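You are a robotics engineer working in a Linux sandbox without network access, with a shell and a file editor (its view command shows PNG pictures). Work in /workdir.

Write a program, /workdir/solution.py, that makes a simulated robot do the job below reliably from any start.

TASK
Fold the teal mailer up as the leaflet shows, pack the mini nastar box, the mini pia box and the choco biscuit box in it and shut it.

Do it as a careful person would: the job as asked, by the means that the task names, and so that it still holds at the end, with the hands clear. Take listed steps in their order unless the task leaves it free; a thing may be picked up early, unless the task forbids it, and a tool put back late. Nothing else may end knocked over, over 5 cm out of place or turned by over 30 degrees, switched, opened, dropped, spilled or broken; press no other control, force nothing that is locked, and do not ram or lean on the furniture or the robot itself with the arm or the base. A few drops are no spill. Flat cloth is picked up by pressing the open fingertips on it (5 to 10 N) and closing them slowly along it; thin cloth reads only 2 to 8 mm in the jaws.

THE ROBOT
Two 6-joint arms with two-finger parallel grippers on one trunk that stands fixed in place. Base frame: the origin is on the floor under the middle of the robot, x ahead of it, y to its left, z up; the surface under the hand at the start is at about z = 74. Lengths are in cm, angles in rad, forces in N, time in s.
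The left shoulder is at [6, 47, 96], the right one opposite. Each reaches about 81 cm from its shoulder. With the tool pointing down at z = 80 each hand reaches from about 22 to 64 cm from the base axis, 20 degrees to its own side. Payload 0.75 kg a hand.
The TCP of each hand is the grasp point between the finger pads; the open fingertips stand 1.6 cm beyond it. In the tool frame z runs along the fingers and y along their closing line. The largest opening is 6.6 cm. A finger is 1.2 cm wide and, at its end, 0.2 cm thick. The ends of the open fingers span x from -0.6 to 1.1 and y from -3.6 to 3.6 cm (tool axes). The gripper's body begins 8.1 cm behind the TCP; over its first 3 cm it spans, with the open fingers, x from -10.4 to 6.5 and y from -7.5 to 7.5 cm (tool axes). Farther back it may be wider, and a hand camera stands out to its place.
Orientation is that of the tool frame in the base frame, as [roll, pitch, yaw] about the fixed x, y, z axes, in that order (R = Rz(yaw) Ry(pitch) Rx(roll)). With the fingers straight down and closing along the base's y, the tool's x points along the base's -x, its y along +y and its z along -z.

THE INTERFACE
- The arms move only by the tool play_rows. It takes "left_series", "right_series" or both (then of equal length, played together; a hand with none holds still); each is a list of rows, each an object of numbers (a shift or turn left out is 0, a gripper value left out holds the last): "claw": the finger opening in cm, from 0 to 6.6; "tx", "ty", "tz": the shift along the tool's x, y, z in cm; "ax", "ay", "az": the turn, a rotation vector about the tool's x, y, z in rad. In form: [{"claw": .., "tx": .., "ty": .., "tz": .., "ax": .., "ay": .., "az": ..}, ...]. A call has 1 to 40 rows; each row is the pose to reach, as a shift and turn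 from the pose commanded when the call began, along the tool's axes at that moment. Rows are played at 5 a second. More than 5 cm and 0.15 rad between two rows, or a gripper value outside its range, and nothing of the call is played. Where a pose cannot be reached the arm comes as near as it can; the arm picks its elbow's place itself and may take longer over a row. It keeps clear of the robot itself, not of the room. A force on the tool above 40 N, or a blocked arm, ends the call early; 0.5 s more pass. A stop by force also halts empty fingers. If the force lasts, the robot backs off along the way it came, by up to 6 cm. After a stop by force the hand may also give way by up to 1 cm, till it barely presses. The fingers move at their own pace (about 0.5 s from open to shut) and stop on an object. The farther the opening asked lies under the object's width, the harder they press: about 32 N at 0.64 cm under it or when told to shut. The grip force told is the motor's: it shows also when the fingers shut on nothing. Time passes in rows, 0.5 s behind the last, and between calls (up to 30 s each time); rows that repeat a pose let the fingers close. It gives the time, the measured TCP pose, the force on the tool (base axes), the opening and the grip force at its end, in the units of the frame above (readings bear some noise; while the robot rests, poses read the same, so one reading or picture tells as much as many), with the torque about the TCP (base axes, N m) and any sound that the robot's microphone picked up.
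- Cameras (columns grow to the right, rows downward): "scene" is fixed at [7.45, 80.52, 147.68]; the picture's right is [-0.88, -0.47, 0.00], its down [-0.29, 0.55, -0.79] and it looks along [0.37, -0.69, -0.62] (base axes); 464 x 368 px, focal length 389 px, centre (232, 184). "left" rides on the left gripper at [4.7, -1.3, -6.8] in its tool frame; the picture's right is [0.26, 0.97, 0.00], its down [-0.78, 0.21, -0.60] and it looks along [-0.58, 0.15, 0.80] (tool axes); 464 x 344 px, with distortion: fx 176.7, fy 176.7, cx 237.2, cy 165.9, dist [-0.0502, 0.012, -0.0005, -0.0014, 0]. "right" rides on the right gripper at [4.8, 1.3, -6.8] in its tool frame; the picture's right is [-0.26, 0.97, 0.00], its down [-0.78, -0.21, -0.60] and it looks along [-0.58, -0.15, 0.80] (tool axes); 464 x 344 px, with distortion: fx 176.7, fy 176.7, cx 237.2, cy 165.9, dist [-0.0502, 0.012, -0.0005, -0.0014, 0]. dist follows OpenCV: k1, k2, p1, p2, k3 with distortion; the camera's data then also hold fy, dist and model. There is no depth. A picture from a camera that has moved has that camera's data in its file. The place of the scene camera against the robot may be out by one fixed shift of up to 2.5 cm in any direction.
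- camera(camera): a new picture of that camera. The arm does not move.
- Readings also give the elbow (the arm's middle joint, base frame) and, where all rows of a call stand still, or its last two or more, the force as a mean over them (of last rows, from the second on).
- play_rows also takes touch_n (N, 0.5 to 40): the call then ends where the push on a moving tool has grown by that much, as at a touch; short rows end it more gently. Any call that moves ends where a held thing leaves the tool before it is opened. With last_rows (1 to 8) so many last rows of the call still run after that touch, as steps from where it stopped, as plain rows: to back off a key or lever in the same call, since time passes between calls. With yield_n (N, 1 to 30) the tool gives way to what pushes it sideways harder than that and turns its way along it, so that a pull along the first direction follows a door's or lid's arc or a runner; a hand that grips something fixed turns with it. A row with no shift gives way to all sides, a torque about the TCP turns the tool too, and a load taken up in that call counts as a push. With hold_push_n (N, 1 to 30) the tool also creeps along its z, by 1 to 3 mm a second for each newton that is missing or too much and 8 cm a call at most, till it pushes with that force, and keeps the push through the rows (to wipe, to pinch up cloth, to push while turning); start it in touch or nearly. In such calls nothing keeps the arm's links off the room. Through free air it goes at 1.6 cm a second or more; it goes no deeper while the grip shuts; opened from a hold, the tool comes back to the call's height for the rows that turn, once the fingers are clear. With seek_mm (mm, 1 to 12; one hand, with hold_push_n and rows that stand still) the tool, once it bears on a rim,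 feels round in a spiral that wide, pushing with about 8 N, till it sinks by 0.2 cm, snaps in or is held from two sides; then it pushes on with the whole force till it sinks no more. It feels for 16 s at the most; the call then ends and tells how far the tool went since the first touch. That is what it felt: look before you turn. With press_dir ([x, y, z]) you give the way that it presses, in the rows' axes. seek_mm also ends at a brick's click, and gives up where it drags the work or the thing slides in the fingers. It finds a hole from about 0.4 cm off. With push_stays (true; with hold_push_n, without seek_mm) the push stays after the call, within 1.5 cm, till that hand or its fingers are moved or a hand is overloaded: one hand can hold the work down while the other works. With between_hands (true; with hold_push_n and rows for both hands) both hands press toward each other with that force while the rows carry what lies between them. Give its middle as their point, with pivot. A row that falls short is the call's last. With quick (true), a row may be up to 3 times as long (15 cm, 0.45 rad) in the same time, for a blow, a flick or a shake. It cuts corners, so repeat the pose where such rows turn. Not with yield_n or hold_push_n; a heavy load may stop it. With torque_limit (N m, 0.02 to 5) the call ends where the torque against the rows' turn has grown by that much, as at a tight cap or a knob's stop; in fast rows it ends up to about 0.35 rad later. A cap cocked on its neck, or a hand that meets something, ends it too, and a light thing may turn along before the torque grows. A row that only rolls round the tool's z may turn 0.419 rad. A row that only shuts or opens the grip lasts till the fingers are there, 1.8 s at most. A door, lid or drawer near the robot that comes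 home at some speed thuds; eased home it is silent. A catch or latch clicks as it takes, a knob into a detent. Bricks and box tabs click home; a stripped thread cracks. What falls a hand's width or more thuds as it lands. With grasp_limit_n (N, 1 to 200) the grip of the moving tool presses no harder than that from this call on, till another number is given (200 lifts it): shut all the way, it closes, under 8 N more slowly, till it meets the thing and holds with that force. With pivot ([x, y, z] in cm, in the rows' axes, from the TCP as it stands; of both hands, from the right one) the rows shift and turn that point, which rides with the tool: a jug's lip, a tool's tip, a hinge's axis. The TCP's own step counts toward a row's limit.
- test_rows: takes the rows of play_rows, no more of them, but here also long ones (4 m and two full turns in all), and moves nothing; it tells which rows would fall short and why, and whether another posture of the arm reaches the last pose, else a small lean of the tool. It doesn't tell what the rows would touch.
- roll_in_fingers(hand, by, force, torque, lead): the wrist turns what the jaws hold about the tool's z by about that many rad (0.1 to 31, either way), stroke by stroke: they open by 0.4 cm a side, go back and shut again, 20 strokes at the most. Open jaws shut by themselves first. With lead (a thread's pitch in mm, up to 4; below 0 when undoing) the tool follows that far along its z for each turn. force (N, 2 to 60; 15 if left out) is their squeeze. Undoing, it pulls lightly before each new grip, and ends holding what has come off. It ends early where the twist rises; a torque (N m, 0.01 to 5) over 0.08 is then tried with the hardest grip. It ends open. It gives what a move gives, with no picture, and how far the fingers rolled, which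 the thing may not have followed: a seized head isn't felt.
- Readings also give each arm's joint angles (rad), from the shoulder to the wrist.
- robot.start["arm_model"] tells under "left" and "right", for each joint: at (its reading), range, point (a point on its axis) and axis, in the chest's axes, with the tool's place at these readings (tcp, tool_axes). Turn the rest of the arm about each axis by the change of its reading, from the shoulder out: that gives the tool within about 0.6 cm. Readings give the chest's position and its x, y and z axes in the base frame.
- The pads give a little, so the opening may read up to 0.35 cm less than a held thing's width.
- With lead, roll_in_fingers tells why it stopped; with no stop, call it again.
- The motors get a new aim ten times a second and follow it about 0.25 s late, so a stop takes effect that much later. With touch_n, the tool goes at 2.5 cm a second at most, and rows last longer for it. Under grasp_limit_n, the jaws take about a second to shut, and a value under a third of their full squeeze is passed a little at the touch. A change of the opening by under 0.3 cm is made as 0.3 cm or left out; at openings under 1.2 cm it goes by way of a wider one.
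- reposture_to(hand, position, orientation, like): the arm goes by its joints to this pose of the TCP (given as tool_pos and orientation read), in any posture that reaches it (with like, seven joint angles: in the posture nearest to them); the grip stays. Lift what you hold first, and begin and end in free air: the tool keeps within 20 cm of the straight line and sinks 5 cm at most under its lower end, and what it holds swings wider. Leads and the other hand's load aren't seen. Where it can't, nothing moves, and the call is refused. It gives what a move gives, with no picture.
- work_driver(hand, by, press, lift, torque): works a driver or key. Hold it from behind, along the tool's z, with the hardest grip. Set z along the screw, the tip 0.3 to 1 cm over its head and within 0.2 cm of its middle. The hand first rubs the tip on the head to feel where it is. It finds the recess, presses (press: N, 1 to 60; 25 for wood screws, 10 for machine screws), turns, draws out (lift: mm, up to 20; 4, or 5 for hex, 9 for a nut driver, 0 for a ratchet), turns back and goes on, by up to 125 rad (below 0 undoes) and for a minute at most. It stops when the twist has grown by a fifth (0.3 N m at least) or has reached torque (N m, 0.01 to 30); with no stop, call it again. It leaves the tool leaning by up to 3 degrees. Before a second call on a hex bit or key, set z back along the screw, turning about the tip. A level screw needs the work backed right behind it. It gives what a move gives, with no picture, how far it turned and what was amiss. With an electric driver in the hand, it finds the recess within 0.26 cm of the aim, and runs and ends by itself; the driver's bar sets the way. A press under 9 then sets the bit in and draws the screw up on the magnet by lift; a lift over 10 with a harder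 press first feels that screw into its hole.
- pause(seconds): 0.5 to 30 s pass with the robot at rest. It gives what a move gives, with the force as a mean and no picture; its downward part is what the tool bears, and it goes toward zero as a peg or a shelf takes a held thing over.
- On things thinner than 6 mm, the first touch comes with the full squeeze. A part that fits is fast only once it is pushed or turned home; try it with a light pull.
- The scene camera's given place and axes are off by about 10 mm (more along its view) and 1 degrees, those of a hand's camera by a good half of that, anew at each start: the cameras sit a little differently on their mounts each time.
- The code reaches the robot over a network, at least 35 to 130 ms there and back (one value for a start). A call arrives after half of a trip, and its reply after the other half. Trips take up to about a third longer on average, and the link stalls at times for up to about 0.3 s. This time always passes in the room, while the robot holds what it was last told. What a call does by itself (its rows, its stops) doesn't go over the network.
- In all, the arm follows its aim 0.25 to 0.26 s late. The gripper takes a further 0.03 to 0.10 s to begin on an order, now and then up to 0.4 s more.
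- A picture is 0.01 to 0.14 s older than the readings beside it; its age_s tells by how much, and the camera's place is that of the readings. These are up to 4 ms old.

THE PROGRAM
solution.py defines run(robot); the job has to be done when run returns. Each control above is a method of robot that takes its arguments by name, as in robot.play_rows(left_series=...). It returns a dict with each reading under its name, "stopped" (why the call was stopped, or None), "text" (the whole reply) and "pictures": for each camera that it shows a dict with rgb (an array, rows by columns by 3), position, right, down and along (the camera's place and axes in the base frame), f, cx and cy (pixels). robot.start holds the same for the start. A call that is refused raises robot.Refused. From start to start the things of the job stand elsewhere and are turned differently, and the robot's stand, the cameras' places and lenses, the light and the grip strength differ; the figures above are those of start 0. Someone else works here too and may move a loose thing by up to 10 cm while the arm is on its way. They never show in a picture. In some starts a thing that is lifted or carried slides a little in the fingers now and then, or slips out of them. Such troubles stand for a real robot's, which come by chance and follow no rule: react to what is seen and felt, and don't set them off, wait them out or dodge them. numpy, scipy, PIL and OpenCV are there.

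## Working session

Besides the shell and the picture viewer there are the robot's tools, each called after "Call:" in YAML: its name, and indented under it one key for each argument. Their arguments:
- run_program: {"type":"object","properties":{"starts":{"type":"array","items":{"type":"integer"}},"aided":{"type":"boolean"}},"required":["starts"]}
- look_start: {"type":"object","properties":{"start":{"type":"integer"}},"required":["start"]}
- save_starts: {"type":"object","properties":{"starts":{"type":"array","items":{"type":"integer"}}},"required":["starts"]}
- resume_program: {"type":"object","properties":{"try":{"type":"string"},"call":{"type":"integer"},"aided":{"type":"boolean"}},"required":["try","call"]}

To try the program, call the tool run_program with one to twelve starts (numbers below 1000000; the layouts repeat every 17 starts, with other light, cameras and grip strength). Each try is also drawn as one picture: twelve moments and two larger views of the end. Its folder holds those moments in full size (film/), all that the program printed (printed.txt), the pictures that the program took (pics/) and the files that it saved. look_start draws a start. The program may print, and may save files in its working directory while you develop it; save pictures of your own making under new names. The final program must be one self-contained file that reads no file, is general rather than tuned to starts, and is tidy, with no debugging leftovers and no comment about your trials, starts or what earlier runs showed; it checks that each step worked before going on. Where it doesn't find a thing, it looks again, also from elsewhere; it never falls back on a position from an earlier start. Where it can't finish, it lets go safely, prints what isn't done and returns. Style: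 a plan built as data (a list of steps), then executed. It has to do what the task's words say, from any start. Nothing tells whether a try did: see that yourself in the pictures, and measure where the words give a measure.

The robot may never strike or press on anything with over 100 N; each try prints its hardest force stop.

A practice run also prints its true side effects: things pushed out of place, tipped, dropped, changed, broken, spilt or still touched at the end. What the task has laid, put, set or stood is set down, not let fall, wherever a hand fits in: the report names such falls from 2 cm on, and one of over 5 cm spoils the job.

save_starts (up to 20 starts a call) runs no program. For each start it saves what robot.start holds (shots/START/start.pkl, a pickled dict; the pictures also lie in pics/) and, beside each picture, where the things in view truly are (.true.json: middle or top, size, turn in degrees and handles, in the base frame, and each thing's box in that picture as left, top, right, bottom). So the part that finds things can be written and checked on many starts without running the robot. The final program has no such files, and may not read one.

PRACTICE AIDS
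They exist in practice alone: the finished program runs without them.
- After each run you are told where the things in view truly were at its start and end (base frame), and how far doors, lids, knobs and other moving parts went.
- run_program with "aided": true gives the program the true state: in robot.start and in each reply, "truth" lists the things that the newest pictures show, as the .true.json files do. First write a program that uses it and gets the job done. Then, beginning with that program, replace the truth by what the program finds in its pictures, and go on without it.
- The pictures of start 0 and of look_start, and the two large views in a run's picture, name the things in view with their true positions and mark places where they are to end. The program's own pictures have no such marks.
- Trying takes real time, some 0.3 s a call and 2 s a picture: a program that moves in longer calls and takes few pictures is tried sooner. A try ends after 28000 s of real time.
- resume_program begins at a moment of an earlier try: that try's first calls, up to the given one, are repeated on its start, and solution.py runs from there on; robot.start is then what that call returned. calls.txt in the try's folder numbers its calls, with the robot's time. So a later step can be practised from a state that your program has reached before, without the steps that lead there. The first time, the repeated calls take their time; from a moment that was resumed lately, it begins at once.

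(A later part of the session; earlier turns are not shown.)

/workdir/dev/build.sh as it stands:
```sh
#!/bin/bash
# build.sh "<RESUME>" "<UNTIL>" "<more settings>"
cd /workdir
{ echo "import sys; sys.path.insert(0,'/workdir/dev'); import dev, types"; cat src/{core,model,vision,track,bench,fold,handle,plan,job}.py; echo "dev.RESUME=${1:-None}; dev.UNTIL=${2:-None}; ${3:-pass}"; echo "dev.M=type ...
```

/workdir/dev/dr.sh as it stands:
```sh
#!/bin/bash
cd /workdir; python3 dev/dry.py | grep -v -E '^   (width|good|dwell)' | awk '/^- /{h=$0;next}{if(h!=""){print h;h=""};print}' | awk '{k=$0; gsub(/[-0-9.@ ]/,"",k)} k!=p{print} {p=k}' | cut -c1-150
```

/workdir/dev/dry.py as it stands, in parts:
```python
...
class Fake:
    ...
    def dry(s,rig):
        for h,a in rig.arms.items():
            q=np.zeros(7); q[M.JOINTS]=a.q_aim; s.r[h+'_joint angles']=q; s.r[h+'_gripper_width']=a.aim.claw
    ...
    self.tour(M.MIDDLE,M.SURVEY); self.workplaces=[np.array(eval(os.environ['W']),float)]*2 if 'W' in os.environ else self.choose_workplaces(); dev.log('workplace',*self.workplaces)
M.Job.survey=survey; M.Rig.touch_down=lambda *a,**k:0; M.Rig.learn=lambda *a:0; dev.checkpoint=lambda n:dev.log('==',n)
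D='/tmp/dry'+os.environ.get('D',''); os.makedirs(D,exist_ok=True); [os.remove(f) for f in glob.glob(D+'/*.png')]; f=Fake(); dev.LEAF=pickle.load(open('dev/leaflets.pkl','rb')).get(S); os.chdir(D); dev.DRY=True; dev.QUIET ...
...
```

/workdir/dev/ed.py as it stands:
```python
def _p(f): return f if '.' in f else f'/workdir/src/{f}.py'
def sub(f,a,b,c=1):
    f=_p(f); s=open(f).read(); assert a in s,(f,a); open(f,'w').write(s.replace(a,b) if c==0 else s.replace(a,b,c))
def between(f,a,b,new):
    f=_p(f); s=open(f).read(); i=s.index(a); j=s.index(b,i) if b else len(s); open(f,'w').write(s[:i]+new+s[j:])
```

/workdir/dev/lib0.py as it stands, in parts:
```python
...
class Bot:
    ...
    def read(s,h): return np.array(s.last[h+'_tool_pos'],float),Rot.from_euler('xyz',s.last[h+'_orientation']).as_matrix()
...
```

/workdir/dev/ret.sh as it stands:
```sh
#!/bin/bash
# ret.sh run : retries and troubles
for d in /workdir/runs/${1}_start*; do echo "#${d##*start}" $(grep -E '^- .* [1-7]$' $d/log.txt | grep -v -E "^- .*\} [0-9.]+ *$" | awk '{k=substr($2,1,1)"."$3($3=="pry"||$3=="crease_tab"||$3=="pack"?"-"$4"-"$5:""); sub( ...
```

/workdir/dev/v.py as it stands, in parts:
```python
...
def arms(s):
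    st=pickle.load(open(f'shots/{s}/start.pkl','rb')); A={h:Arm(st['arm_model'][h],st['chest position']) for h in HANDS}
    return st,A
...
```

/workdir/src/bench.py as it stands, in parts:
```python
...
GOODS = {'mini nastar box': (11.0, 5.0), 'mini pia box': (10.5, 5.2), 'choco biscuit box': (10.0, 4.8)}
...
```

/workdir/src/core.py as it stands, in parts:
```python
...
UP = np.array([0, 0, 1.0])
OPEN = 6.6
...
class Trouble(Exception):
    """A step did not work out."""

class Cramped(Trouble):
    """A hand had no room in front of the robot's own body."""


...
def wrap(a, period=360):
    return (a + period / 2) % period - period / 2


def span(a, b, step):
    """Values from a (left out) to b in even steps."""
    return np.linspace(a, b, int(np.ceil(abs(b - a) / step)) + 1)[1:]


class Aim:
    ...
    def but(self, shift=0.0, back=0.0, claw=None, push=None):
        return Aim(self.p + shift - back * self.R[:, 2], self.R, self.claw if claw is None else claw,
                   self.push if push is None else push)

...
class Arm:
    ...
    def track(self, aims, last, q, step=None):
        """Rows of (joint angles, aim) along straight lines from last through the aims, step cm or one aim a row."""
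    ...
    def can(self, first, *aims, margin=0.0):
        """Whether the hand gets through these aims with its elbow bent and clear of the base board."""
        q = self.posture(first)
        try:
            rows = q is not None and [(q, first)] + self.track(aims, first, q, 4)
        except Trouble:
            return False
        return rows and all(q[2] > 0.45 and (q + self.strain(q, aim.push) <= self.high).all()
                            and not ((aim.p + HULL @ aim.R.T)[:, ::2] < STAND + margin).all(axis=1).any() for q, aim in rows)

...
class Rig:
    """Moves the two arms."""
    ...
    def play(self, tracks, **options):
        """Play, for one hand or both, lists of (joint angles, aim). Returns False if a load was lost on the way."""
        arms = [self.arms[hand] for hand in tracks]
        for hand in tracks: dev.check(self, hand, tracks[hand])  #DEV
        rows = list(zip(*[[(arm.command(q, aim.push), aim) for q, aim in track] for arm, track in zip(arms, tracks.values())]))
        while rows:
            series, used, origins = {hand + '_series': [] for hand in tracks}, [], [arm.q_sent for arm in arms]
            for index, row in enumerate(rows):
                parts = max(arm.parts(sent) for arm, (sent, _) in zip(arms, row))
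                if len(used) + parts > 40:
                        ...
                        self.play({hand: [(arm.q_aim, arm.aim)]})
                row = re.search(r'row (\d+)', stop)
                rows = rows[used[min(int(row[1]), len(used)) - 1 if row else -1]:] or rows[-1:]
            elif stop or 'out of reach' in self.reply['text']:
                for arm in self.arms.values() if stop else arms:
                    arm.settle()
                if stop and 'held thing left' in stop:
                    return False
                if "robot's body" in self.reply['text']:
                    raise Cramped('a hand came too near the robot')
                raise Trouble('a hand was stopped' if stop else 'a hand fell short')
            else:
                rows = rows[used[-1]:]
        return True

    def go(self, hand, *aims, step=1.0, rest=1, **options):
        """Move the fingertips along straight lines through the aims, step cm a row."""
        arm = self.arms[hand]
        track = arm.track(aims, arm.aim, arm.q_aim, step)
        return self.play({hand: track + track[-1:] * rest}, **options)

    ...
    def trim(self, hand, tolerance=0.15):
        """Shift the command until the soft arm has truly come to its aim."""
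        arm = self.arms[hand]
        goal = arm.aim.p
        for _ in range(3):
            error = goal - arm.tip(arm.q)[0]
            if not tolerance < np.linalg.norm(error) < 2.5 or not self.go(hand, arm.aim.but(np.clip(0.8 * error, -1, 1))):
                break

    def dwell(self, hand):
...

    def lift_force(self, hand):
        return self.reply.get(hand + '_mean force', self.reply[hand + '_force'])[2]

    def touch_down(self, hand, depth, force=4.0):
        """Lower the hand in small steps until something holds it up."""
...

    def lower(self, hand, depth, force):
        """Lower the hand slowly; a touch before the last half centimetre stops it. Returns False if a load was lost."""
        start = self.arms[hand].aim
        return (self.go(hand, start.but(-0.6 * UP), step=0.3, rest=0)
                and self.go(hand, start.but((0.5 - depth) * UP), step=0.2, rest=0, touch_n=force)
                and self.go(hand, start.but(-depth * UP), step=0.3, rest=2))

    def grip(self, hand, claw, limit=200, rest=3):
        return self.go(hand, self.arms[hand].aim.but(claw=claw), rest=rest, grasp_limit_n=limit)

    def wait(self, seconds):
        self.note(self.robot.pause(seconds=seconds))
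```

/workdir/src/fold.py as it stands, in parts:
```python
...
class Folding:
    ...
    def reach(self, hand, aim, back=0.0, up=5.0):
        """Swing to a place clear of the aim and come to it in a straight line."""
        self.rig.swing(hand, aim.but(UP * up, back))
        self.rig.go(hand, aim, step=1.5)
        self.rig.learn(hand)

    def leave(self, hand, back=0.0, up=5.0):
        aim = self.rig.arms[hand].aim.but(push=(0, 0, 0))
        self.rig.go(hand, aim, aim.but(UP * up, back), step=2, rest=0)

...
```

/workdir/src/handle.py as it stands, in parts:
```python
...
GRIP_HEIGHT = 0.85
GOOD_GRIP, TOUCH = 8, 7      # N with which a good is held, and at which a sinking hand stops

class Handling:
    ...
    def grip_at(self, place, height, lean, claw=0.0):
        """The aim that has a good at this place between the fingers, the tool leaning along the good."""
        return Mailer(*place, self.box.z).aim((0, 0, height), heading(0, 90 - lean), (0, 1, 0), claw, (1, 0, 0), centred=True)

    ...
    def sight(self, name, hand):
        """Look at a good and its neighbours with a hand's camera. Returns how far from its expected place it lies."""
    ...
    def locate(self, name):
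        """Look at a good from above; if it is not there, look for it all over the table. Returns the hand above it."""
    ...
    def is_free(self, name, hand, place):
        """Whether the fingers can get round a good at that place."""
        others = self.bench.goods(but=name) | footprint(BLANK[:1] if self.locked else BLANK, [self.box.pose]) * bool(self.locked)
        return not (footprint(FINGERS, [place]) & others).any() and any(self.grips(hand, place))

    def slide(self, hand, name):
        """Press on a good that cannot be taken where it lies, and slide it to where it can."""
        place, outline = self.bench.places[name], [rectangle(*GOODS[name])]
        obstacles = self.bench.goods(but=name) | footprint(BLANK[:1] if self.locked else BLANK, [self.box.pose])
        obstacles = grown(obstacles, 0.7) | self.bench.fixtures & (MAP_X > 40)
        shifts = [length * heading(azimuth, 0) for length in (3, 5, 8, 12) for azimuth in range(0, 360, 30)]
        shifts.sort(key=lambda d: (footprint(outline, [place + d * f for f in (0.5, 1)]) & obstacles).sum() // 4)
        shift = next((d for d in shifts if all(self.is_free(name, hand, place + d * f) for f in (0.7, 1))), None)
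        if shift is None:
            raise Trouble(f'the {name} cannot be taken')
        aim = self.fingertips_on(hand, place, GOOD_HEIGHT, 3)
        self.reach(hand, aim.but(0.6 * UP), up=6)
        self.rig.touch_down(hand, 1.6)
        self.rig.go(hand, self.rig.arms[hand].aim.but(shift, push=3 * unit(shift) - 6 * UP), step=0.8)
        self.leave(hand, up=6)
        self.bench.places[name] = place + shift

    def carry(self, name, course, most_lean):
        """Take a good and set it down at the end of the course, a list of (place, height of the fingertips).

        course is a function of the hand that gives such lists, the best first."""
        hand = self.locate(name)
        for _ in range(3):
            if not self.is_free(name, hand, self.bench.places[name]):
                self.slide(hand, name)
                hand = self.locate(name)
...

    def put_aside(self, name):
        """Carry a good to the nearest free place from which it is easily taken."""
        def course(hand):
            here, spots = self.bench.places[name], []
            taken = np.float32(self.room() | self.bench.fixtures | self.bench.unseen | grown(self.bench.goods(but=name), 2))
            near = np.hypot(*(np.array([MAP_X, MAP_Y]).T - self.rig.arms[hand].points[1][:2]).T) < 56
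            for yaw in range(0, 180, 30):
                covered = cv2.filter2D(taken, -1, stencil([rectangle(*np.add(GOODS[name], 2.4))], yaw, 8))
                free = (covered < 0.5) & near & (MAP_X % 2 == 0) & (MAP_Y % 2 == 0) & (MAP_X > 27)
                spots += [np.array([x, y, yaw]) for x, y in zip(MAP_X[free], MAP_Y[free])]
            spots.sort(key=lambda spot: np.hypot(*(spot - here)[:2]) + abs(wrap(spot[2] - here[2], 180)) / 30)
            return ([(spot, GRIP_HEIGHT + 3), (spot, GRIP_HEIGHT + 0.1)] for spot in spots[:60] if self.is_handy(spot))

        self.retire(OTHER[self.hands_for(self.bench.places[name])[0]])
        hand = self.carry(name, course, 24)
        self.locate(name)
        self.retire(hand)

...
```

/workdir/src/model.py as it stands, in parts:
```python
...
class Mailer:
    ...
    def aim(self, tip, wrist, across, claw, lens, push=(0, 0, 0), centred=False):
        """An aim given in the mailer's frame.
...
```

```bash
cd /workdir; cat > /tmp/e.py <<'E'
exec(open('/workdir/dev/ed.py').read())
sub('core','''class Cramped(Trouble):''','''class Slipped(Trouble):
    """A hand has lost what it carried."""


class Cramped(Trouble):''')
sub('core',"lists of (joint angles, aim). Returns False if a load was lost on the way.","lists of (joint angles, aim).")
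sub('core',"""                    return False
                if "robot's body\"""","""                    raise Slipped('the load has slipped')
                if "robot's body\"""")
sub('core',"""                rows = rows[used[-1]:]
        return True
""","""                rows = rows[used[-1]:]
""")
sub('core',"        return self.play({hand: track + track[-1:] * rest}, **options)","        self.play({hand: track + track[-1:] * rest}, **options)")
sub('core',"""            if not tolerance < np.linalg.norm(error) < 2.5 or not self.go(hand, arm.aim.but(np.clip(0.8 * error, -1, 1))):
                break
""","""            if not tolerance < np.linalg.norm(error) < 2.5:
                break
            self.go(hand, arm.aim.but(np.clip(0.8 * error, -1, 1)))
""")
between('core','    def lift_force(','    def wait(','''    def lower(self, hand, depth, force):
        """Lower the hand in small steps. Returns whether something held it up on the way with more than the force."""
        start = self.arms[hand].aim
        for down in span(0, depth, 0.25):
            self.go(hand, start.but(-down * UP))
            if self.reply.get(hand + '_mean force', self.reply[hand + '_force'])[2] > force:
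                return True
        return False

    def grip(self, hand, claw, limit=200, rest=3):
        self.go(hand, self.arms[hand].aim.but(claw=claw), rest=rest, grasp_limit_n=limit)

''')
sub('handle',"GOOD_GRIP, TOUCH = 8, 7      #","GOOD_GRIP, TOUCH = 8, 7.5      #")
sub('handle',"""        self.rig.touch_down(hand, 1.6)
""","""        self.rig.lower(hand, 1.2, TOUCH - 1.5)
""")
between('handle','    def carry(self','    def put_aside(','''    def take(self, hand, name, aim):
        """Check from close above that the good lies at the aim, and grip it lightly."""
        rig, arm = self.rig, self.rig.arms[hand]
        self.reach(hand, aim.but(2.5 * UP, claw=OPEN), up=5)
        rig.trim(hand)
        error = self.sight(name, hand)
        if (np.abs(error) > (1.3, 1.3, 12)).any():
            raise Trouble(f'the {name} has been moved')
        rig.go(hand, arm.aim.but([*error[:2], -0.5]), step=0.6)
        if rig.lower(hand, 1.7, TOUCH + self.extra):
            raise Trouble(f'a finger met something beside the {name}')
        rig.go(hand, arm.aim.but(-0.3 * UP))
        rig.grip(hand, 0, limit=GOOD_GRIP, rest=6)
        dev.log('   width', arm.width)  #DEV
        if dev.DRY: arm.width = GOODS[name][1]  #DEV
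        if abs(arm.width - GOODS[name][1] + 0.2) > 0.5:
            raise Trouble(f'the fingers have missed the {name}')

    def carry(self, name, course, most_lean):
        """Take a good and set it down at the end of the course, a list of (place, height of the fingertips).

        course is a function of the hand that gives such lists, the best first."""
        hand = self.locate(name)
        for _ in range(3):
            if not self.is_free(name, hand, self.bench.places[name]):
                self.slide(hand, name)
                hand = self.locate(name)
        rig, arm, places = self.rig, self.rig.arms[hand], self.bench.places
        grips = [(place, lean) for place, lean in self.grips(hand, places[name]) if abs(lean) <= most_lean]
        for stations, (place, lean), turn in ((c, g, t) for c in course(hand) for g in grips for t in (0, 180)):
            first = self.grip_at(place, GRIP_HEIGHT, lean)
            aims = [self.grip_at(np.add(station, (0, 0, turn)), height, lean) for station, height in stations]
            if abs(wrap(stations[0][0][2] + turn - place[2])) < 135 and arm.can(first.but(3 * UP), *aims, margin=1.5):
                break
        else:
            raise Trouble(f'there is no way to carry the {name}')
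        dev.log('   carry', hand, place, lean, stations[-1], turn)  #DEV
        self.take(hand, name, first)
        width, descent, rig.loaded = arm.width, aims[-1].p - aims[-2].p, True
        try:
            rig.go(hand, first.but(3 * UP), *aims[:-1], step=2)
            rig.trim(hand)
            goal = arm.aim.but(descent)
            if rig.lower(hand, -descent[2] - 0.8, TOUCH + self.extra):
                raise Trouble(f'the {name} met something on its way down')
            rig.go(hand, goal, step=0.3, rest=2)
        except Slipped:
            places[name] = np.array([*arm.aim.p[:2], place[2]])
            raise
        except Trouble:
            high = max(aim.p[2] for aim in aims) * UP
            rig.go(hand, *[aim.but(high - aim.p * UP, claw=0) for aim in (arm.aim, first)], first)
            raise
        finally:
            rig.loaded = False
        rig.grip(hand, width + 0.6, limit=GOOD_GRIP)
        places[name] = stations[-1][0]
        self.leave(hand, up=max(0, self.box.z + 10.3 - arm.aim.p[2]))
        rig.grip(hand, OPEN, rest=0)
        return hand

''')
sub('/workdir/dev/dry.py',"M.Rig.touch_down=lambda *a,**k:0; ","")
E
python3 /tmp/e.py; dev/build.sh None None pass; S=7 ./dev/dr.sh | grep -v -E 'CLOSE|places' | head -8; grep -n "touch_down\|lift_force" src/*.py
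```

```text
The mailer is folded, packed and shut.
- None survey 
workplace [ 37.3  -7.  -95. ] [ 37.3  -1.  -90. ]
- None clear_away 
   carry left [ 36.2  24.7 137. ] 0 (array([36., 34.,  0.]), 0.95) 180
   carry right [ 33.59 -32.7   88.  ] 0 (array([ 40., -46.,  90.]), 0.95) 0
- None drag 
   drag {'left': (-20, 0, 0.55), 'right': (13, 0, 0.55)} 11 [ 37.3  -7.  -95. ]
```

Call:
run_program:
  starts: [75,55,56,57,59,62]
  aided: true

```text
start 75: the program ran to its end; ended at 453 s after 270 calls; force stops 0; side effects: none; picture: runs/061_start75/film.png
truly, at the start (base frame, cm): teal mailer middle [34.8, -7.7, 74.1], turned -125.0 degrees; mini nastar box middle [36.2, 24.7, 74.8], turned -43.0 degrees; teal mailer inside top [35.2, -7.9, 74.3], turned -125.0 degrees; mini pia box middle [23.2, -38.7, 74.8], turned 88.0 degrees; choco biscuit box middle [30.5, -43.7, 74.8], turned -87.0 degrees; teal mailer left front ear middle [34.2, 5.9, 74.1], turned to -0.0 degrees (shut 90.0, open 0.0); teal mailer left outer wall middle [42.1, 2.5, 74.1], turned to -0.0 degrees (shut 90.0, open 0.0); teal mailer left wall top middle [44.4, 5.7, 74.1], turned to 0.0 degrees (shut 90.0, open 0.0); teal mailer front wall middle [27.9, -2.7, 74.1], turned to -0.0 degrees (shut 90.0, open 0.0); teal mailer left inner wall middle [46.7, 8.9, 74.1], turned to 0.0 degrees (shut 90.0, open 0.0); teal mailer right lid wing middle [42.5, -25.9, 74.1], turned to 0.0 degrees (shut 90.0, open 0.0); teal mailer left back ear middle [47.9, -3.9, 74.1], turned to 0.0 degrees (shut 90.0, open 0.0); teal mailer back wall middle [41.8, -12.7, 74.1], turned to -0.0 degrees (shut 90.0, open 0.0); teal mailer right back ear middle [35.5, -21.2, 74.1], turned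 to 0.0 degrees (shut 90.0, open 0.0); teal mailer right front ear middle [21.8, -11.5, 74.1], turned to -0.0 degrees (shut 90.0, open 0.0); teal mailer tuck flap middle [55.2, -22.2, 74.1], turned to -0.0 degrees (shut 90.0, open 0.0)
truly, at the end (base frame, cm): teal mailer middle [34.8, -7.7, 74.1], turned -125.0 degrees; mini nastar box middle [36.4, 33.9, 74.8], turned 0.0 degrees; teal mailer inside top [35.2, -7.9, 74.3], turned -125.0 degrees; mini pia box middle [30.9, -38.7, 74.8], turned 87.0 degrees; choco biscuit box middle [35.7, -43.6, 74.8], turned -93.0 degrees; teal mailer right back ear middle [35.5, -21.2, 74.1], turned to 0.0 degrees (shut 90.0, open 0.0); teal mailer right outer wall middle [27.6, -17.9, 74.1], turned to -0.0 degrees (shut 90.0, open 0.0); teal mailer right wall top middle [25.3, -21.1, 74.1], turned to 0.0 degrees (shut 90.0, open 0.0); teal mailer right lid wing middle [42.5, -25.9, 74.1], turned to 0.0 degrees (shut 90.0, open 0.0); teal mailer right inner wall middle [23.0, -24.3, 74.1], turned to 0.0 degrees (shut 90.0, open 0.0); teal mailer back wall middle [41.8, -12.7, 74.1], turned to -0.0 degrees (shut 90.0, open 0.0); teal mailer right front ear middle [21.8, -11.5, 74.1], turned to -0.0 degrees (shut 90.0, open 0.0); teal mailer lid middle [48.7, -17.5, 74.1], turned to -0.0 degrees (shut 90.0, open 0.0); teal mailer left front ear middle [34.2, 5.9, 74.1], turned to -0.0 degrees (shut 90.0, open 0.0); teal mailer left inner wall middle [46.7, 8.9, 74.1], turned to 0.0 degrees (shut 90.0, open 0.0); teal mailer left wall top middle [44.4, 5.7, 74.1], turned to 0.0 degrees (shut 90.0, open 0.0)
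truly, parts that move: teal mailer left front ear turns from 90 (shut) to 0 (open) degrees: -0 at the start, -0 to -0 on the way, -0 at the end; teal mailer left outer wall turns from 90 (shut) to 0 (open) degrees: -0 at the start, -0 to -0 on the way, -0 at the end; teal mailer left wall top turns from 90 (shut) to 0 (open) degrees: 0 at the start, 0 to 0 on the way, 0 at the end; teal mailer front wall turns from 90 (shut) to 0 (open) degrees: -0 at the start, -0 to -0 on the way, -0 at the end; teal mailer left inner wall turns from 90 (shut) to 0 (open) degrees: 0 at the start, 0 to 0 on the way, 0 at the end; teal mailer right lid wing turns from 90 (shut) to 0 (open) degrees: 0 at the start, 0 to 0 on the way, 0 at the end; teal mailer left back ear turns from 90 (shut) to 0 (open) degrees: 0 at the start, 0 to 0 on the way, 0 at the end; teal mailer back wall turns from 90 (shut) to 0 (open) degrees: -0 at the start, -0 to -0 on the way, -0 at the end
In the move clear_away, a hand came too near the robot.
In the move clear_away, a hand came too near the robot.
In the move clear_away, a finger met something beside the mini pia box.
In the move clear_away, a finger met something beside the mini pia box.
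In the move clear_away, a finger met something beside the mini pia box.
In the move clear_away, a finger met something beside the mini pia box.
In the move clear_away, a finger met something beside the mini pia box.
In the move clear_away, a finger met something beside the mini pia box.
Could not make room: it did not work in 8 tries. Not done: make room; lay the blank square and measure it; keep the room free; raise the front wall; stand the back wall up; stand the front wall up; bring the box within easy reach; fold the right back ear in; fold the right front ear in; fold the left back ear in; fold the left front ear in; roll the left side wall over the ears; roll the right side wall over the ears; pack the mini nastar box; pack the mini pia box; pack the choco biscuit box; fold the tuck flap; fold the right wing in; fold the left wing in; shut the lid

start 55: the program ran to its end; ended at 1554 s after 732 calls; force stops 0; side effects: none; picture: runs/061_start55/film.png
truly, at the start (base frame, cm): teal mailer middle [32.7, 2.6, 74.1], turned -127.0 degrees; mini nastar box middle [36.5, 30.0, 74.8], turned -133.0 degrees; teal mailer inside top [33.0, 2.3, 74.3], turned -127.0 degrees; mini pia box middle [31.4, -29.4, 74.8], turned 34.0 degrees; choco biscuit box middle [49.3, -26.2, 74.8], turned 18.0 degrees; teal mailer left wall top middle [42.7, 15.7, 74.1], turned to 0.0 degrees (shut 90.0, open 0.0); teal mailer left outer wall middle [40.3, 12.5, 74.1], turned to -0.0 degrees (shut 90.0, open 0.0); teal mailer left front ear middle [32.5, 16.1, 74.1], turned to -0.0 degrees (shut 90.0, open 0.0); teal mailer left inner wall middle [45.1, 18.8, 74.1], turned to 0.0 degrees (shut 90.0, open 0.0); teal mailer left back ear middle [45.8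, 5.9, 74.1], turned to 0.0 degrees (shut 90.0, open 0.0); teal mailer front wall middle [25.9, 7.8, 74.1], turned to -0.0 degrees (shut 90.0, open 0.0); teal mailer right back ear middle [32.9, -11.0, 74.1], turned to 0.0 degrees (shut 90.0, open 0.0); teal mailer right lid wing middle [39.7, -15.9, 74.1], turned to 0.0 degrees (shut 90.0, open 0.0); teal mailer back wall middle [39.5, -2.6, 74.1], turned to -0.0 degrees (shut 90.0, open 0.0); teal mailer right wall top middle [22.7, -10.5, 74.1], turned to 0.0 degrees (shut 90.0, open 0.0); teal mailer right outer wall middle [25.1, -7.3, 74.1], turned to -0.0 degrees (shut 90.0, open 0.0)
truly, at the end (base frame, cm): choco biscuit box middle [35.4, -0.3, 78.3], turned -108.0 degrees; teal mailer right wall top middle [33.3, -7.7, 81.4], turned to 93.3 degrees (shut 90.0, open 0.0); teal mailer right outer wall middle [33.2, -8.0, 77.8], turned to 89.6 degrees (shut 90.0, open 0.0); teal mailer left wall top middle [38.3, 8.6, 81.4], turned to 94.8 degrees (shut 90.0, open 0.0); teal mailer right inner wall middle [33.4, -7.3, 77.9], turned to 86.2 degrees (shut 90.0, open 0.0); teal mailer right lid wing middle [33.9, -6.6, 78.6], turned to 97.1 degrees (shut 90.0, open 0.0); teal mailer left outer wall middle [38.4, 8.9, 77.8], turned to 89.6 degrees (shut 90.0, open 0.0); teal mailer left inner wall middle [38.2, 8.3, 77.8], turned to 84.7 degrees (shut 90.0, open 0.0); teal mailer left lid wing middle [38.2, 7.6, 78.6], turned to 94.0 degrees (shut 90.0, open 0.0); teal mailer lid middle [35.8, 0.5, 81.3], turned to 91.3 degrees (shut 90.0, open 0.0); teal mailer front wall middle [31.1, 1.9, 77.8], turned to 89.3 degrees (shut 90.0, open 0.0); teal mailer back wall middle [40.4, -0.9, 77.8], turned to 91.0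 degrees (shut 90.0, open 0.0); leaflet middle [70.9, 20.9, 87.3], turned -79.0 degrees
truly, parts that move: teal mailer left wall top turns from 90 (shut) to 0 (open) degrees: 0 at the start, 0 to 96.6 on the way, 94.8 at the end; teal mailer left outer wall turns from 90 (shut) to 0 (open) degrees: -0 at the start, -0 to 90.5 on the way, 89.6 at the end; teal mailer left front ear turns from 90 (shut) to 0 (open) degrees: -0 at the start, -29.1 to 160.5 on the way, 89.4 at the end; teal mailer left inner wall turns from 90 (shut) to 0 (open) degrees: 0 at the start, 0 to 109.1 on the way, 84.7 at the end; teal mailer left back ear turns from 90 (shut) to 0 (open) degrees: 0 at the start, -71.1 to 158.2 on the way, 89.4 at the end; teal mailer front wall turns from 90 (shut) to 0 (open) degrees: -0 at the start, -0 to 149.1 on the way, 89.3 at the end; teal mailer right back ear turns from 90 (shut) to 0 (open) degrees: 0 at the start, -71.1 to 161.5 on the way, 89.6 at the end; teal mailer right lid wing turns from 90 (shut) to 0 (open) degrees: 0 at the start, -21.6 to 165.9 on the way, 97.1 at the end
The mailer is folded, packed and shut.

start 56: the program ran to its end; ended at 1162 s after 565 calls; force stops 0; side effects: post box front is still touched; post box back is still touched; picture: runs/061_start56/film.png
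truly, at the start (base frame, cm): teal mailer middle [34.9, 5.8, 74.1], turned -82.0 degrees; mini nastar box middle [22.4, 25.3, 74.8], turned 104.0 degrees; teal mailer inside top [35.2, 5.8, 74.3], turned -82.0 degrees; mini pia box middle [34.4, -26.7, 74.8], turned 109.0 degrees; choco biscuit box middle [61.8, -10.9, 74.8], turned -160.0 degrees; teal mailer right front ear middle [28.1, -6.0, 74.1], turned to -0.0 degrees (shut 90.0, open 0.0); teal mailer left outer wall middle [33.1, 18.2, 74.1], turned to -0.0 degrees (shut 90.0, open 0.0); teal mailer left wall top middle [32.5, 22.1, 74.1], turned to 0.0 degrees (shut 90.0, open 0.0); teal mailer left front ear middle [25.0, 15.1, 74.1], turned to -0.0 degrees (shut 90.0, open 0.0); teal mailer right outer wall middle [36.6, -6.6, 74.1], turned to -0.0 degrees (shut 90.0, open 0.0); teal mailer right wall top middle [37.2, -10.5, 74.1], turned to 0.0 degrees (shut 90.0, open 0.0); teal mailer left inner wall middle [32.0, 25.9, 74.1], turned to 0.0 degrees (shut 90.0, open 0.0); teal mailer right inner wall middle [37.7, -14.4, 74.1], turned to 0.0 degrees (shut 90.0, open 0.0); teal mailer front wall middle [26.4, 4.6, 74.1], turned to -0.0 degrees (shut 90.0, open 0.0); teal mailer left back ear middle [41.7, 17.5, 74.1], turned to 0.0 degrees (shut 90.0, open 0.0); teal mailer back wall middle [43.3, 7.0, 74.1], turned to -0.0 degrees (shut 90.0, open 0.0)
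truly, at the end (base frame, cm): teal mailer middle [33.5, 18.7, 87.7], turned 178.0 degrees; mini nastar box middle [36.0, 20.7, 86.5], turned 178.0 degrees; teal mailer inside top [33.5, 18.6, 88.2], turned 178.0 degrees; mini pia box middle [34.8, -40.3, 74.8], turned 120.0 degrees; choco biscuit box middle [57.0, -27.9, 74.8], turned 89.0 degrees; teal mailer front wall middle [33.6, 24.8, 85.7], turned to 83.3 degrees (shut 90.0, open 0.0); teal mailer back wall middle [33.5, 18.4, 94.2], turned to 83.3 degrees (shut 90.0, open 0.0); teal mailer left inner wall middle [41.7, 21.4, 89.9], turned to 87.7 degrees (shut 90.0, open 0.0); teal mailer left outer wall middle [42.5, 21.4, 89.9], turned to 89.6 degrees (shut 90.0, open 0.0); teal mailer left front ear middle [42.1, 23.3, 87.4], turned to 89.4 degrees (shut 90.0, open 0.0); teal mailer left back ear middle [42.1, 19.5, 92.4], turned to 89.4 degrees (shut 90.0, open 0.0); teal mailer left wall top middle [42.2, 24.2, 92.1], turned to 91.7 degrees (shut 90.0, open 0.0); teal mailer right outer wall middle [24.7, 21.9, 90.1], turned to 89.6 degrees (shut 90.0, open 0.0); teal mailer right wall top middle [25.2, 24.7, 92.2], turned to 91.9 degrees (shut 90.0, open 0.0); teal mailer lid middle [33.7, 21.8, 101.4], turned to -36.4 degrees (shut 90.0, open 0.0); teal mailer left lid wing middle [44.1, 21.5, 101.2], turned to 1.3 degrees (shut 90.0, open 0.0)
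truly, parts that move: teal mailer right front ear turns from 90 (shut) to 0 (open) degrees: -0 at the start, -31.2 to 159.3 on the way, 89.4 at the end; teal mailer left outer wall turns from 90 (shut) to 0 (open) degrees: -0 at the start, -0.1 to 90.4 on the way, 89.6 at the end; teal mailer left wall top turns from 90 (shut) to 0 (open) degrees: 0 at the start, 0 to 97.6 on the way, 91.7 at the end; teal mailer left front ear turns from 90 (shut) to 0 (open) degrees: -0 at the start, -31.2 to 159.8 on the way, 89.4 at the end; teal mailer right outer wall turns from 90 (shut) to 0 (open) degrees: -0 at the start, -0 to 90.4 on the way, 89.6 at the end; teal mailer right wall top turns from 90 (shut) to 0 (open) degrees: 0 at the start, 0 to 98.4 on the way, 91.9 at the end; teal mailer left inner wall turns from 90 (shut) to 0 (open) degrees: 0 at the start, 0 to 109.6 on the way, 87.7 at the end; teal mailer right inner wall turns from 90 (shut) to 0 (open) degrees: 0 at the start, 0 to 109.2 on the way, 87.5 at the end
In the move pack, the mailer was not found again.
Could not pack the mini nastar box: the mailer was not found again. Not done: pack the mini nastar box; pack the mini pia box; pack the choco biscuit box; fold the tuck flap; fold the right wing in; fold the left wing in; shut the lid

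start 57: the program ran to its end; ended at 1482 s after 694 calls; force stops 0; side effects: none; picture: runs/061_start57/film.png
truly, at the start (base frame, cm): teal mailer middle [25.8, 6.9, 74.1], turned -75.0 degrees; mini nastar box middle [35.3, 44.5, 74.8], turned 25.0 degrees; teal mailer inside top [26.2, 7.0, 74.3], turned -75.0 degrees; mini pia box middle [29.1, -31.8, 74.8], turned -100.0 degrees; choco biscuit box middle [44.5, -21.4, 74.8], turned 137.0 degrees; teal mailer left lid wing middle [39.4, 21.2, 74.1], turned to 0.0 degrees (shut 90.0, open 0.0); teal mailer lid middle [42.2, 11.2, 74.1], turned to -0.0 degrees (shut 90.0, open 0.0); teal mailer left back ear middle [31.2, 19.3, 74.1], turned to 0.0 degrees (shut 90.0, open 0.0); teal mailer back wall middle [34.1, 9.0, 74.1], turned to -0.0 degrees (shut 90.0, open 0.0); teal mailer tuck flap middle [49.9, 13.2, 74.1], turned to -0.0 degrees (shut 90.0, open 0.0); teal mailer left outer wall middle [22.6, 19.0, 74.1], turned to -0.0 degrees (shut 90.0, open 0.0); teal mailer right lid wing middle [44.7, 1.1, 74.1], turned to 0.0 degrees (shut 90.0, open 0.0); teal mailer right back ear middle [36.6, -1.3, 74.1], turned to 0.0 degrees (shut 90.0, open 0.0); teal mailer left wall top middle [21.6, 22.8, 74.1], turned to 0.0 degrees (shut 90.0, open 0.0); teal mailer left inner wall middle [20.6, 26.6, 74.1], turned to 0.0 degrees (shut 90.0, open 0.0); teal mailer right outer wall middle [29.0, -5.2, 74.1], turned to -0.0 degrees (shut 90.0, open 0.0)
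truly, at the end (base frame, cm): choco biscuit box middle [35.1, 2.0, 78.3], turned 80.0 degrees; teal mailer right wall top middle [34.2, -6.6, 81.4], turned to 93.1 degrees (shut 90.0, open 0.0); teal mailer left wall top middle [36.8, 10.2, 81.4], turned to 94.7 degrees (shut 90.0, open 0.0); teal mailer right outer wall middle [34.2, -7.0, 77.8], turned to 89.7 degrees (shut 90.0, open 0.0); teal mailer right lid wing middle [34.6, -5.7, 78.6], turned to 93.0 degrees (shut 90.0, open 0.0); teal mailer right inner wall middle [34.3, -6.3, 77.9], turned to 86.3 degrees (shut 90.0, open 0.0); teal mailer left outer wall middle [36.9, 10.5, 77.8], turned to 89.7 degrees (shut 90.0, open 0.0); teal mailer left inner wall middle [36.8, 9.8, 77.8], turned to 84.7 degrees (shut 90.0, open 0.0); teal mailer left lid wing middle [36.9, 9.1, 78.6], turned to 95.0 degrees (shut 90.0, open 0.0); teal mailer lid middle [35.6, 1.8, 81.3], turned to 91.2 degrees (shut 90.0, open 0.0); teal mailer front wall middle [30.6, 2.5, 77.8], turned to 89.3 degrees (shut 90.0, open 0.0); teal mailer tuck flap middle [30.9, 2.5, 77.8], turned to 88.5 degrees (shut 90.0, open 0.0); teal mailer back wall middle [40.3, 1.0, 77.8], turned to 91.0 degrees (shut 90.0, open 0.0); leaflet middle [65.3, 39.6, 87.3], turned -81.0 degrees
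truly, parts that move: teal mailer left lid wing turns from 90 (shut) to 0 (open) degrees: 0 at the start, 0 to 164.8 on the way, 95 at the end; teal mailer lid turns from 90 (shut) to 0 (open) degrees: -0 at the start, -68.7 to 91.5 on the way, 91.2 at the end; teal mailer left back ear turns from 90 (shut) to 0 (open) degrees: 0 at the start, -69.5 to 161.8 on the way, 89.4 at the end; teal mailer back wall turns from 90 (shut) to 0 (open) degrees: -0 at the start, -0 to 96.9 on the way, 91 at the end; teal mailer tuck flap turns from 90 (shut) to 0 (open) degrees: -0 at the start, -0 to 135.8 on the way, 88.5 at the end; teal mailer left outer wall turns from 90 (shut) to 0 (open) degrees: -0 at the start, -0 to 90.4 on the way, 89.7 at the end; teal mailer right lid wing turns from 90 (shut) to 0 (open) degrees: 0 at the start, -22.2 to 162.8 on the way, 93 at the end; teal mailer right back ear turns from 90 (shut) to 0 (open) degrees: 0 at the start, -69.5 to 159.7 on the way, 90 at the end
The mailer is folded, packed and shut.

start 59: the program ran to its end; ended at 1541 s after 694 calls; force stops 0; side effects: none; picture: runs/061_start59/film.png
truly, at the start (base frame, cm): teal mailer middle [41.4, -25.1, 74.1], turned 18.0 degrees; mini nastar box middle [47.4, 26.8, 74.8], turned -14.0 degrees; teal mailer inside top [41.3, -24.7, 74.3], turned 18.0 degrees; mini pia box middle [35.8, -47.8, 74.8], turned -49.0 degrees; choco biscuit box middle [65.7, -31.0, 74.8], turned -67.0 degrees; teal mailer tuck flap middle [33.7, -1.3, 74.1], turned to -0.0 degrees (shut 90.0, open 0.0); teal mailer lid middle [36.1, -9.0, 74.1], turned to -0.0 degrees (shut 90.0, open 0.0); teal mailer left lid wing middle [26.3, -12.3, 74.1], turned to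 0.0 degrees (shut 90.0, open 0.0); teal mailer right lid wing middle [46.0, -5.9, 74.1], turned to 0.0 degrees (shut 90.0, open 0.0); teal mailer back wall middle [38.7, -16.9, 74.1], turned to -0.0 degrees (shut 90.0, open 0.0); teal mailer left back ear middle [28.7, -20.4, 74.1], turned to 0.0 degrees (shut 90.0, open 0.0); teal mailer right back ear middle [48.9, -13.8, 74.1], turned to 0.0 degrees (shut 90.0, open 0.0); teal mailer left front ear middle [33.9, -36.3, 74.1], turned to -0.0 degrees (shut 90.0, open 0.0); teal mailer front wall middle [44.0, -33.2, 74.1], turned to -0.0 degrees (shut 90.0, open 0.0); teal mailer left outer wall middle [29.5, -28.9, 74.1], turned to -0.0 degrees (shut 90.0, open 0.0); teal mailer left wall top middle [25.7, -30.2, 74.1], turned to -0.0 degrees (shut 90.0, open 0.0)
truly, at the end (base frame, cm): teal mailer middle [36.9, -1.9, 74.2], turned -85.0 degrees; mini pia box middle [36.9, -2.2, 76.7], turned -87.0 degrees; choco biscuit box middle [37.1, -1.6, 78.3], turned -86.0 degrees; teal mailer right wall top middle [37.6, -10.4, 81.4], turned to 93.6 degrees (shut 90.0, open 0.0); teal mailer left wall top middle [36.1, 6.6, 81.4], turned to 94.8 degrees (shut 90.0, open 0.0); teal mailer right outer wall middle [37.7, -10.7, 77.8], turned to 89.6 degrees (shut 90.0, open 0.0); teal mailer left outer wall middle [36.1, 6.9, 77.8], turned to 89.6 degrees (shut 90.0, open 0.0); teal mailer right inner wall middle [37.6, -10.0, 77.8], turned to 85.8 degrees (shut 90.0, open 0.0); teal mailer right lid wing middle [37.8, -9.3, 78.6], turned to 95.6 degrees (shut 90.0, open 0.0); teal mailer left inner wall middle [36.1, 6.2, 77.8], turned to 84.6 degrees (shut 90.0, open 0.0); teal mailer left lid wing middle [36.4, 5.5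, 78.6], turned to 95.6 degrees (shut 90.0, open 0.0); teal mailer lid middle [36.9, -1.9, 81.3], turned to 91.3 degrees (shut 90.0, open 0.0); teal mailer tuck flap middle [32.2, -2.3, 77.8], turned to 88.3 degrees (shut 90.0, open 0.0); teal mailer front wall middle [31.9, -2.3, 77.8], turned to 89.3 degrees (shut 90.0, open 0.0); teal mailer back wall middle [41.7, -1.4, 77.8], turned to 91.0 degrees (shut 90.0, open 0.0); leaflet middle [71.8, 29.7, 87.3], turned -97.0 degrees
truly, parts that move: teal mailer tuck flap turns from 90 (shut) to 0 (open) degrees: -0 at the start, -0.3 to 137.2 on the way, 88.3 at the end; teal mailer lid turns from 90 (shut) to 0 (open) degrees: -0 at the start, -68.7 to 91.5 on the way, 91.3 at the end; teal mailer left lid wing turns from 90 (shut) to 0 (open) degrees: 0 at the start, 0 to 164.1 on the way, 95.6 at the end; teal mailer right lid wing turns from 90 (shut) to 0 (open) degrees: 0 at the start, -22.2 to 164.2 on the way, 95.6 at the end; teal mailer back wall turns from 90 (shut) to 0 (open) degrees: -0 at the start, -0 to 96.8 on the way, 91 at the end; teal mailer left back ear turns from 90 (shut) to 0 (open) degrees: 0 at the start, -68.5 to 160.2 on the way, 89.4 at the end; teal mailer right back ear turns from 90 (shut) to 0 (open) degrees: 0 at the start, -68.5 to 158.4 on the way, 89.4 at the end; teal mailer left front ear turns from 90 (shut) to 0 (open) degrees: -0 at the start, -38.8 to 161.9 on the way, 89.4 at the end
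The mailer is folded, packed and shut.

start 62: the program ran to its end; ended at 1362 s after 628 calls; force stops 0; side effects: none; picture: runs/061_start62/film.png
truly, at the start (base frame, cm): teal mailer middle [34.3, -12.2, 74.1], turned -89.0 degrees; mini nastar box middle [23.0, 33.0, 74.8], turned 139.0 degrees; teal mailer inside top [34.7, -12.2, 74.3], turned -89.0 degrees; mini pia box middle [38.1, -44.8, 74.8], turned -52.0 degrees; choco biscuit box middle [47.6, -32.3, 74.8], turned 16.0 degrees; teal mailer right inner wall middle [34.6, -32.6, 74.1], turned to 0.0 degrees (shut 90.0, open 0.0); teal mailer right wall top middle [34.5, -28.7, 74.1], turned to 0.0 degrees (shut 90.0, open 0.0); teal mailer left front ear middle [25.8, -1.7, 74.1], turned to -0.0 degrees (shut 90.0, open 0.0); teal mailer left outer wall middle [34.2, 0.3, 74.1], turned to -0.0 degrees (shut 90.0, open 0.0); teal mailer left wall top middle [34.1, 4.3, 74.1], turned to 0.0 degrees (shut 90.0, open 0.0); teal mailer left inner wall middle [34.1, 8.2, 74.1], turned to 0.0 degrees (shut 90.0, open 0.0); teal mailer right outer wall middle [34.5, -24.7, 74.1], turned to -0.0 degrees (shut 90.0, open 0.0); teal mailer right back ear middle [42.8, -22.7, 74.1], turned to 0.0 degrees (shut 90.0, open 0.0); teal mailer left back ear middle [42.6, -1.4, 74.1], turned to 0.0 degrees (shut 90.0, open 0.0); teal mailer right lid wing middle [51.3, -22.4, 74.1], turned to 0.0 degrees (shut 90.0, open 0.0); teal mailer front wall middle [25.8, -12.3, 74.1], turned to -0.0 degrees (shut 90.0, open 0.0)
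truly, at the end (base frame, cm): teal mailer middle [37.5, -1.7, 74.2], turned -95.0 degrees; mini nastar box middle [28.2, 33.7, 74.8], turned 180.0 degrees; teal mailer inside top [37.9, -1.7, 74.3], turned -95.0 degrees; mini pia box middle [37.7, -48.5, 74.8], turned 1.0 degrees; choco biscuit box middle [60.0, -36.5, 74.8], turned 0.0 degrees; teal mailer right wall top middle [36.3, -15.5, 79.8], turned to 36.9 degrees (shut 90.0, open 0.0); teal mailer left wall top middle [38.2, 6.8, 81.4], turned to 94.9 degrees (shut 90.0, open 0.0); teal mailer right inner wall middle [36.6, -12.3, 81.7], turned to 70.2 degrees (shut 90.0, open 0.0); teal mailer left lid wing middle [46.1, 8.0, 85.1], turned to 1.1 degrees (shut 90.0, open 0.0); teal mailer right lid wing middle [44.4, -12.7, 85.1], turned to 1.0 degrees (shut 90.0, open 0.0); teal mailer left front ear middle [35.4, 7.1, 77.7], turned to 89.4 degrees (shut 90.0, open 0.0); teal mailer left outer wall middle [38.2, 7.2, 77.8], turned to 89.6 degrees (shut 90.0, open 0.0); teal mailer left inner wall middle [38.2, 6.4, 77.8], turned to 84.5 degrees (shut 90.0, open 0.0); teal mailer right outer wall middle [36.5, -13.0, 76.8], turned to 46.9 degrees (shut 90.0, open 0.0); teal mailer left back ear middle [41.0, 6.6, 77.7], turned to 89.4 degrees (shut 90.0, open 0.0); teal mailer right front ear middle [34.0, -9.9, 77.7], turned to 90.0 degrees (shut 90.0, open 0.0)
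truly, parts that move: teal mailer right inner wall turns from 90 (shut) to 0 (open) degrees: 0 at the start, 0 to 133 on the way, 70.2 at the end; teal mailer right wall top turns from 90 (shut) to 0 (open) degrees: 0 at the start, -0.1 to 64.8 on the way, 36.9 at the end; teal mailer left front ear turns from 90 (shut) to 0 (open) degrees: -0 at the start, -27.9 to 161.5 on the way, 89.4 at the end; teal mailer left outer wall turns from 90 (shut) to 0 (open) degrees: -0 at the start, -0.1 to 90.4 on the way, 89.6 at the end; teal mailer left wall top turns from 90 (shut) to 0 (open) degrees: 0 at the start, -0.2 to 96.1 on the way, 94.9 at the end; teal mailer left inner wall turns from 90 (shut) to 0 (open) degrees: 0 at the start, 0 to 109 on the way, 84.5 at the end; teal mailer right outer wall turns from 90 (shut) to 0 (open) degrees: -0 at the start, -0 to 90.4 on the way, 46.9 at the end; teal mailer right back ear turns from 90 (shut) to 0 (open) degrees: 0 at the start, -73 to 160.7 on the way, 89.9 at the end
Could not roll the right side wall over the ears: it did not work in 8 tries. Not done: roll the right side wall over the ears; pack the mini nastar box; pack the mini pia box; pack the choco biscuit box; fold the tuck flap; fold the right wing in; fold the left wing in; shut the lid
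```

```bash
cd /workdir; ./dev/ret.sh 061 2 | cut -c1-150; sed -n '/pack the mini nastar/,$p' runs/061_start56/log.txt | grep -v places | sed 's/  */ /g' | cut -c1-110 | awk 'NR<6 || NR>17' | awk 'NR<12 || NR%3==0 || NR>36' | head -34
```

```text
#55 N.drag:2 r.tip_lid:1 nofit:0 drags:4
1534 r [1.0 -1.3 10.2] e -0.16 -0.18 0.27 F 1 -1 1 w 3.6 STOP stopped in row 12 (right hand): the held thing left the tool; the commanded pose is now 
#56 N.drag:1 nofit:16 drags:2
 RECOVER the mailer was not found again
#57 N.drag:2 r.tip_lid:1 nofit:1 drags:3
1438 r [1.0 1.0 13.0] e -0.48 -0.72 0.54 F -9 2 4 w 3.62 STOP stopped in row 11 (right hand): the held thing left the tool; the commanded pose is now 
#59 N.drag:3 nofit:0 drags:4
#62 r.roll_side:7 nofit:0 drags:2
#75 N.clear_away:7 nofit:0 drags:0
 ["right hand out of reach, approached as far as the arm can: row 2 (row 2: the arm would meet the robot's body; short by 0.6 cm and 0.0 rad)"]
 RECOVER a hand came too near the robot
== pack the mini nastar box at 1008.7
- None pack mini nastar box 
1013 l [-3.3 -5.1 5.1] e -0.02 -0.02 -0.09 F -3 0 5 w 0.17 
1015 l [-3.3 -5.1 5.1] e -0.12 -0.13 -0.24 F -2 -3 1 w 3.98 
1017 l [-6.2 -5.1 11.2] e 0.03 -0.04 0.02 F 5 5 -3 w 3.98 
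1032 l [-36.8 -9.3 2.7] e 0.12 0.10 0.01 F -2 -2 1 w 6.6 
1033 l [-36.8 -9.3 2.5] e 0.20 0.20 0.02 F -2 0 3 w 6.6 
1034 l [-36.8 -9.3 2.2] e 0.28 0.25 0.09 F -1 2 3 w 6.6 
1035 l [-36.8 -9.3 2.0] e 0.25 0.19 0.08 F -1 2 3 w 6.6 
1036 l [-36.8 -9.3 1.8] e 0.24 0.17 0.07 F 1 2 2 w 6.6 
1037 l [-36.8 -9.3 1.5] e 0.19 0.07 0.01 F -0 2 3 w 6.6 
1038 l [-36.8 -9.3 1.3] e 0.19 0.09 0.03 F -1 2 2 w 6.6 
 width 4.79
1052 l [0.3 -0.0 10.2] e -0.38 0.16 -0.37 F -2 -1 1 w 4.79 
1055 l [0.3 -0.0 9.5] e -0.51 -0.01 -0.48 F -7 -4 1 w 4.79 
1058 l [0.3 -0.0 8.8] e -0.24 0.17 -0.27 F -0 0 2 w 4.79 
1061 l [0.3 -0.0 8.1] e -0.18 0.20 -0.23 F 2 1 3 w 4.79 
1064 l [0.3 -0.0 7.3] e -0.22 0.18 -0.19 F -1 -0 1 w 4.79 
1067 l [0.3 -0.0 6.6] e -0.19 0.20 -0.24 F 1 1 2 w 4.79 
1070 l [0.3 -0.0 5.9] e -0.29 0.17 -0.27 F -2 -0 2 w 4.79 
1071 l [0.3 -0.0 5.6] e -0.32 0.16 -0.28 F 2 2 2 w 4.79 
1072 l [0.3 -0.0 5.4] e -0.35 0.13 -0.33 F -3 -1 2 w 4.79 
1073 l [0.3 -0.0 5.1] e -0.27 0.18 -0.14 F 2 1 2 w 4.79 
1074 l [0.3 -0.0 4.9] e -0.28 0.18 -0.22 F 3 1 1 w 4.79 
1075 l [0.3 -0.0 4.7] e -0.32 0.16 -0.26 F -2 -1 1 w 4.79 
1076 l [0.3 -0.0 4.4] e -0.29 0.17 -0.42 F 0 -0 2 w 4.79 
1077 l [0.3 -0.0 4.2] e -0.30 0.16 -0.35 F -4 -2 2 w 4.79 
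1078 l [0.3 -0.0 3.9] e -0.29 0.17 -0.28 F -1 0 2 w 4.79 
1079 l [0.3 -0.0 3.7] e -0.24 0.21 -0.15 F 2 2 3 w 4.79 
1080 l [0.3 -0.0 3.4] e -0.31 0.16 -0.30 F -2 -2 1 w 4.79 
1082 l [0.3 -0.0 2.6] e -0.41 0.09 -0.54 F -8 -5 2 w 4.73 
1084 l [0.3 -0.0 2.6] e -0.39 0.06 -0.54 F -2 -2 -0 w 5.3 
1086 l [0.3 -0.0 10.3] e -0.38 0.13 -0.74 F -1 -0 -5 w 5.3 
1087 l [0.3 -0.0 10.3] e -0.40 0.06 -0.68 F -4 -2 -1 w 6.29 
```

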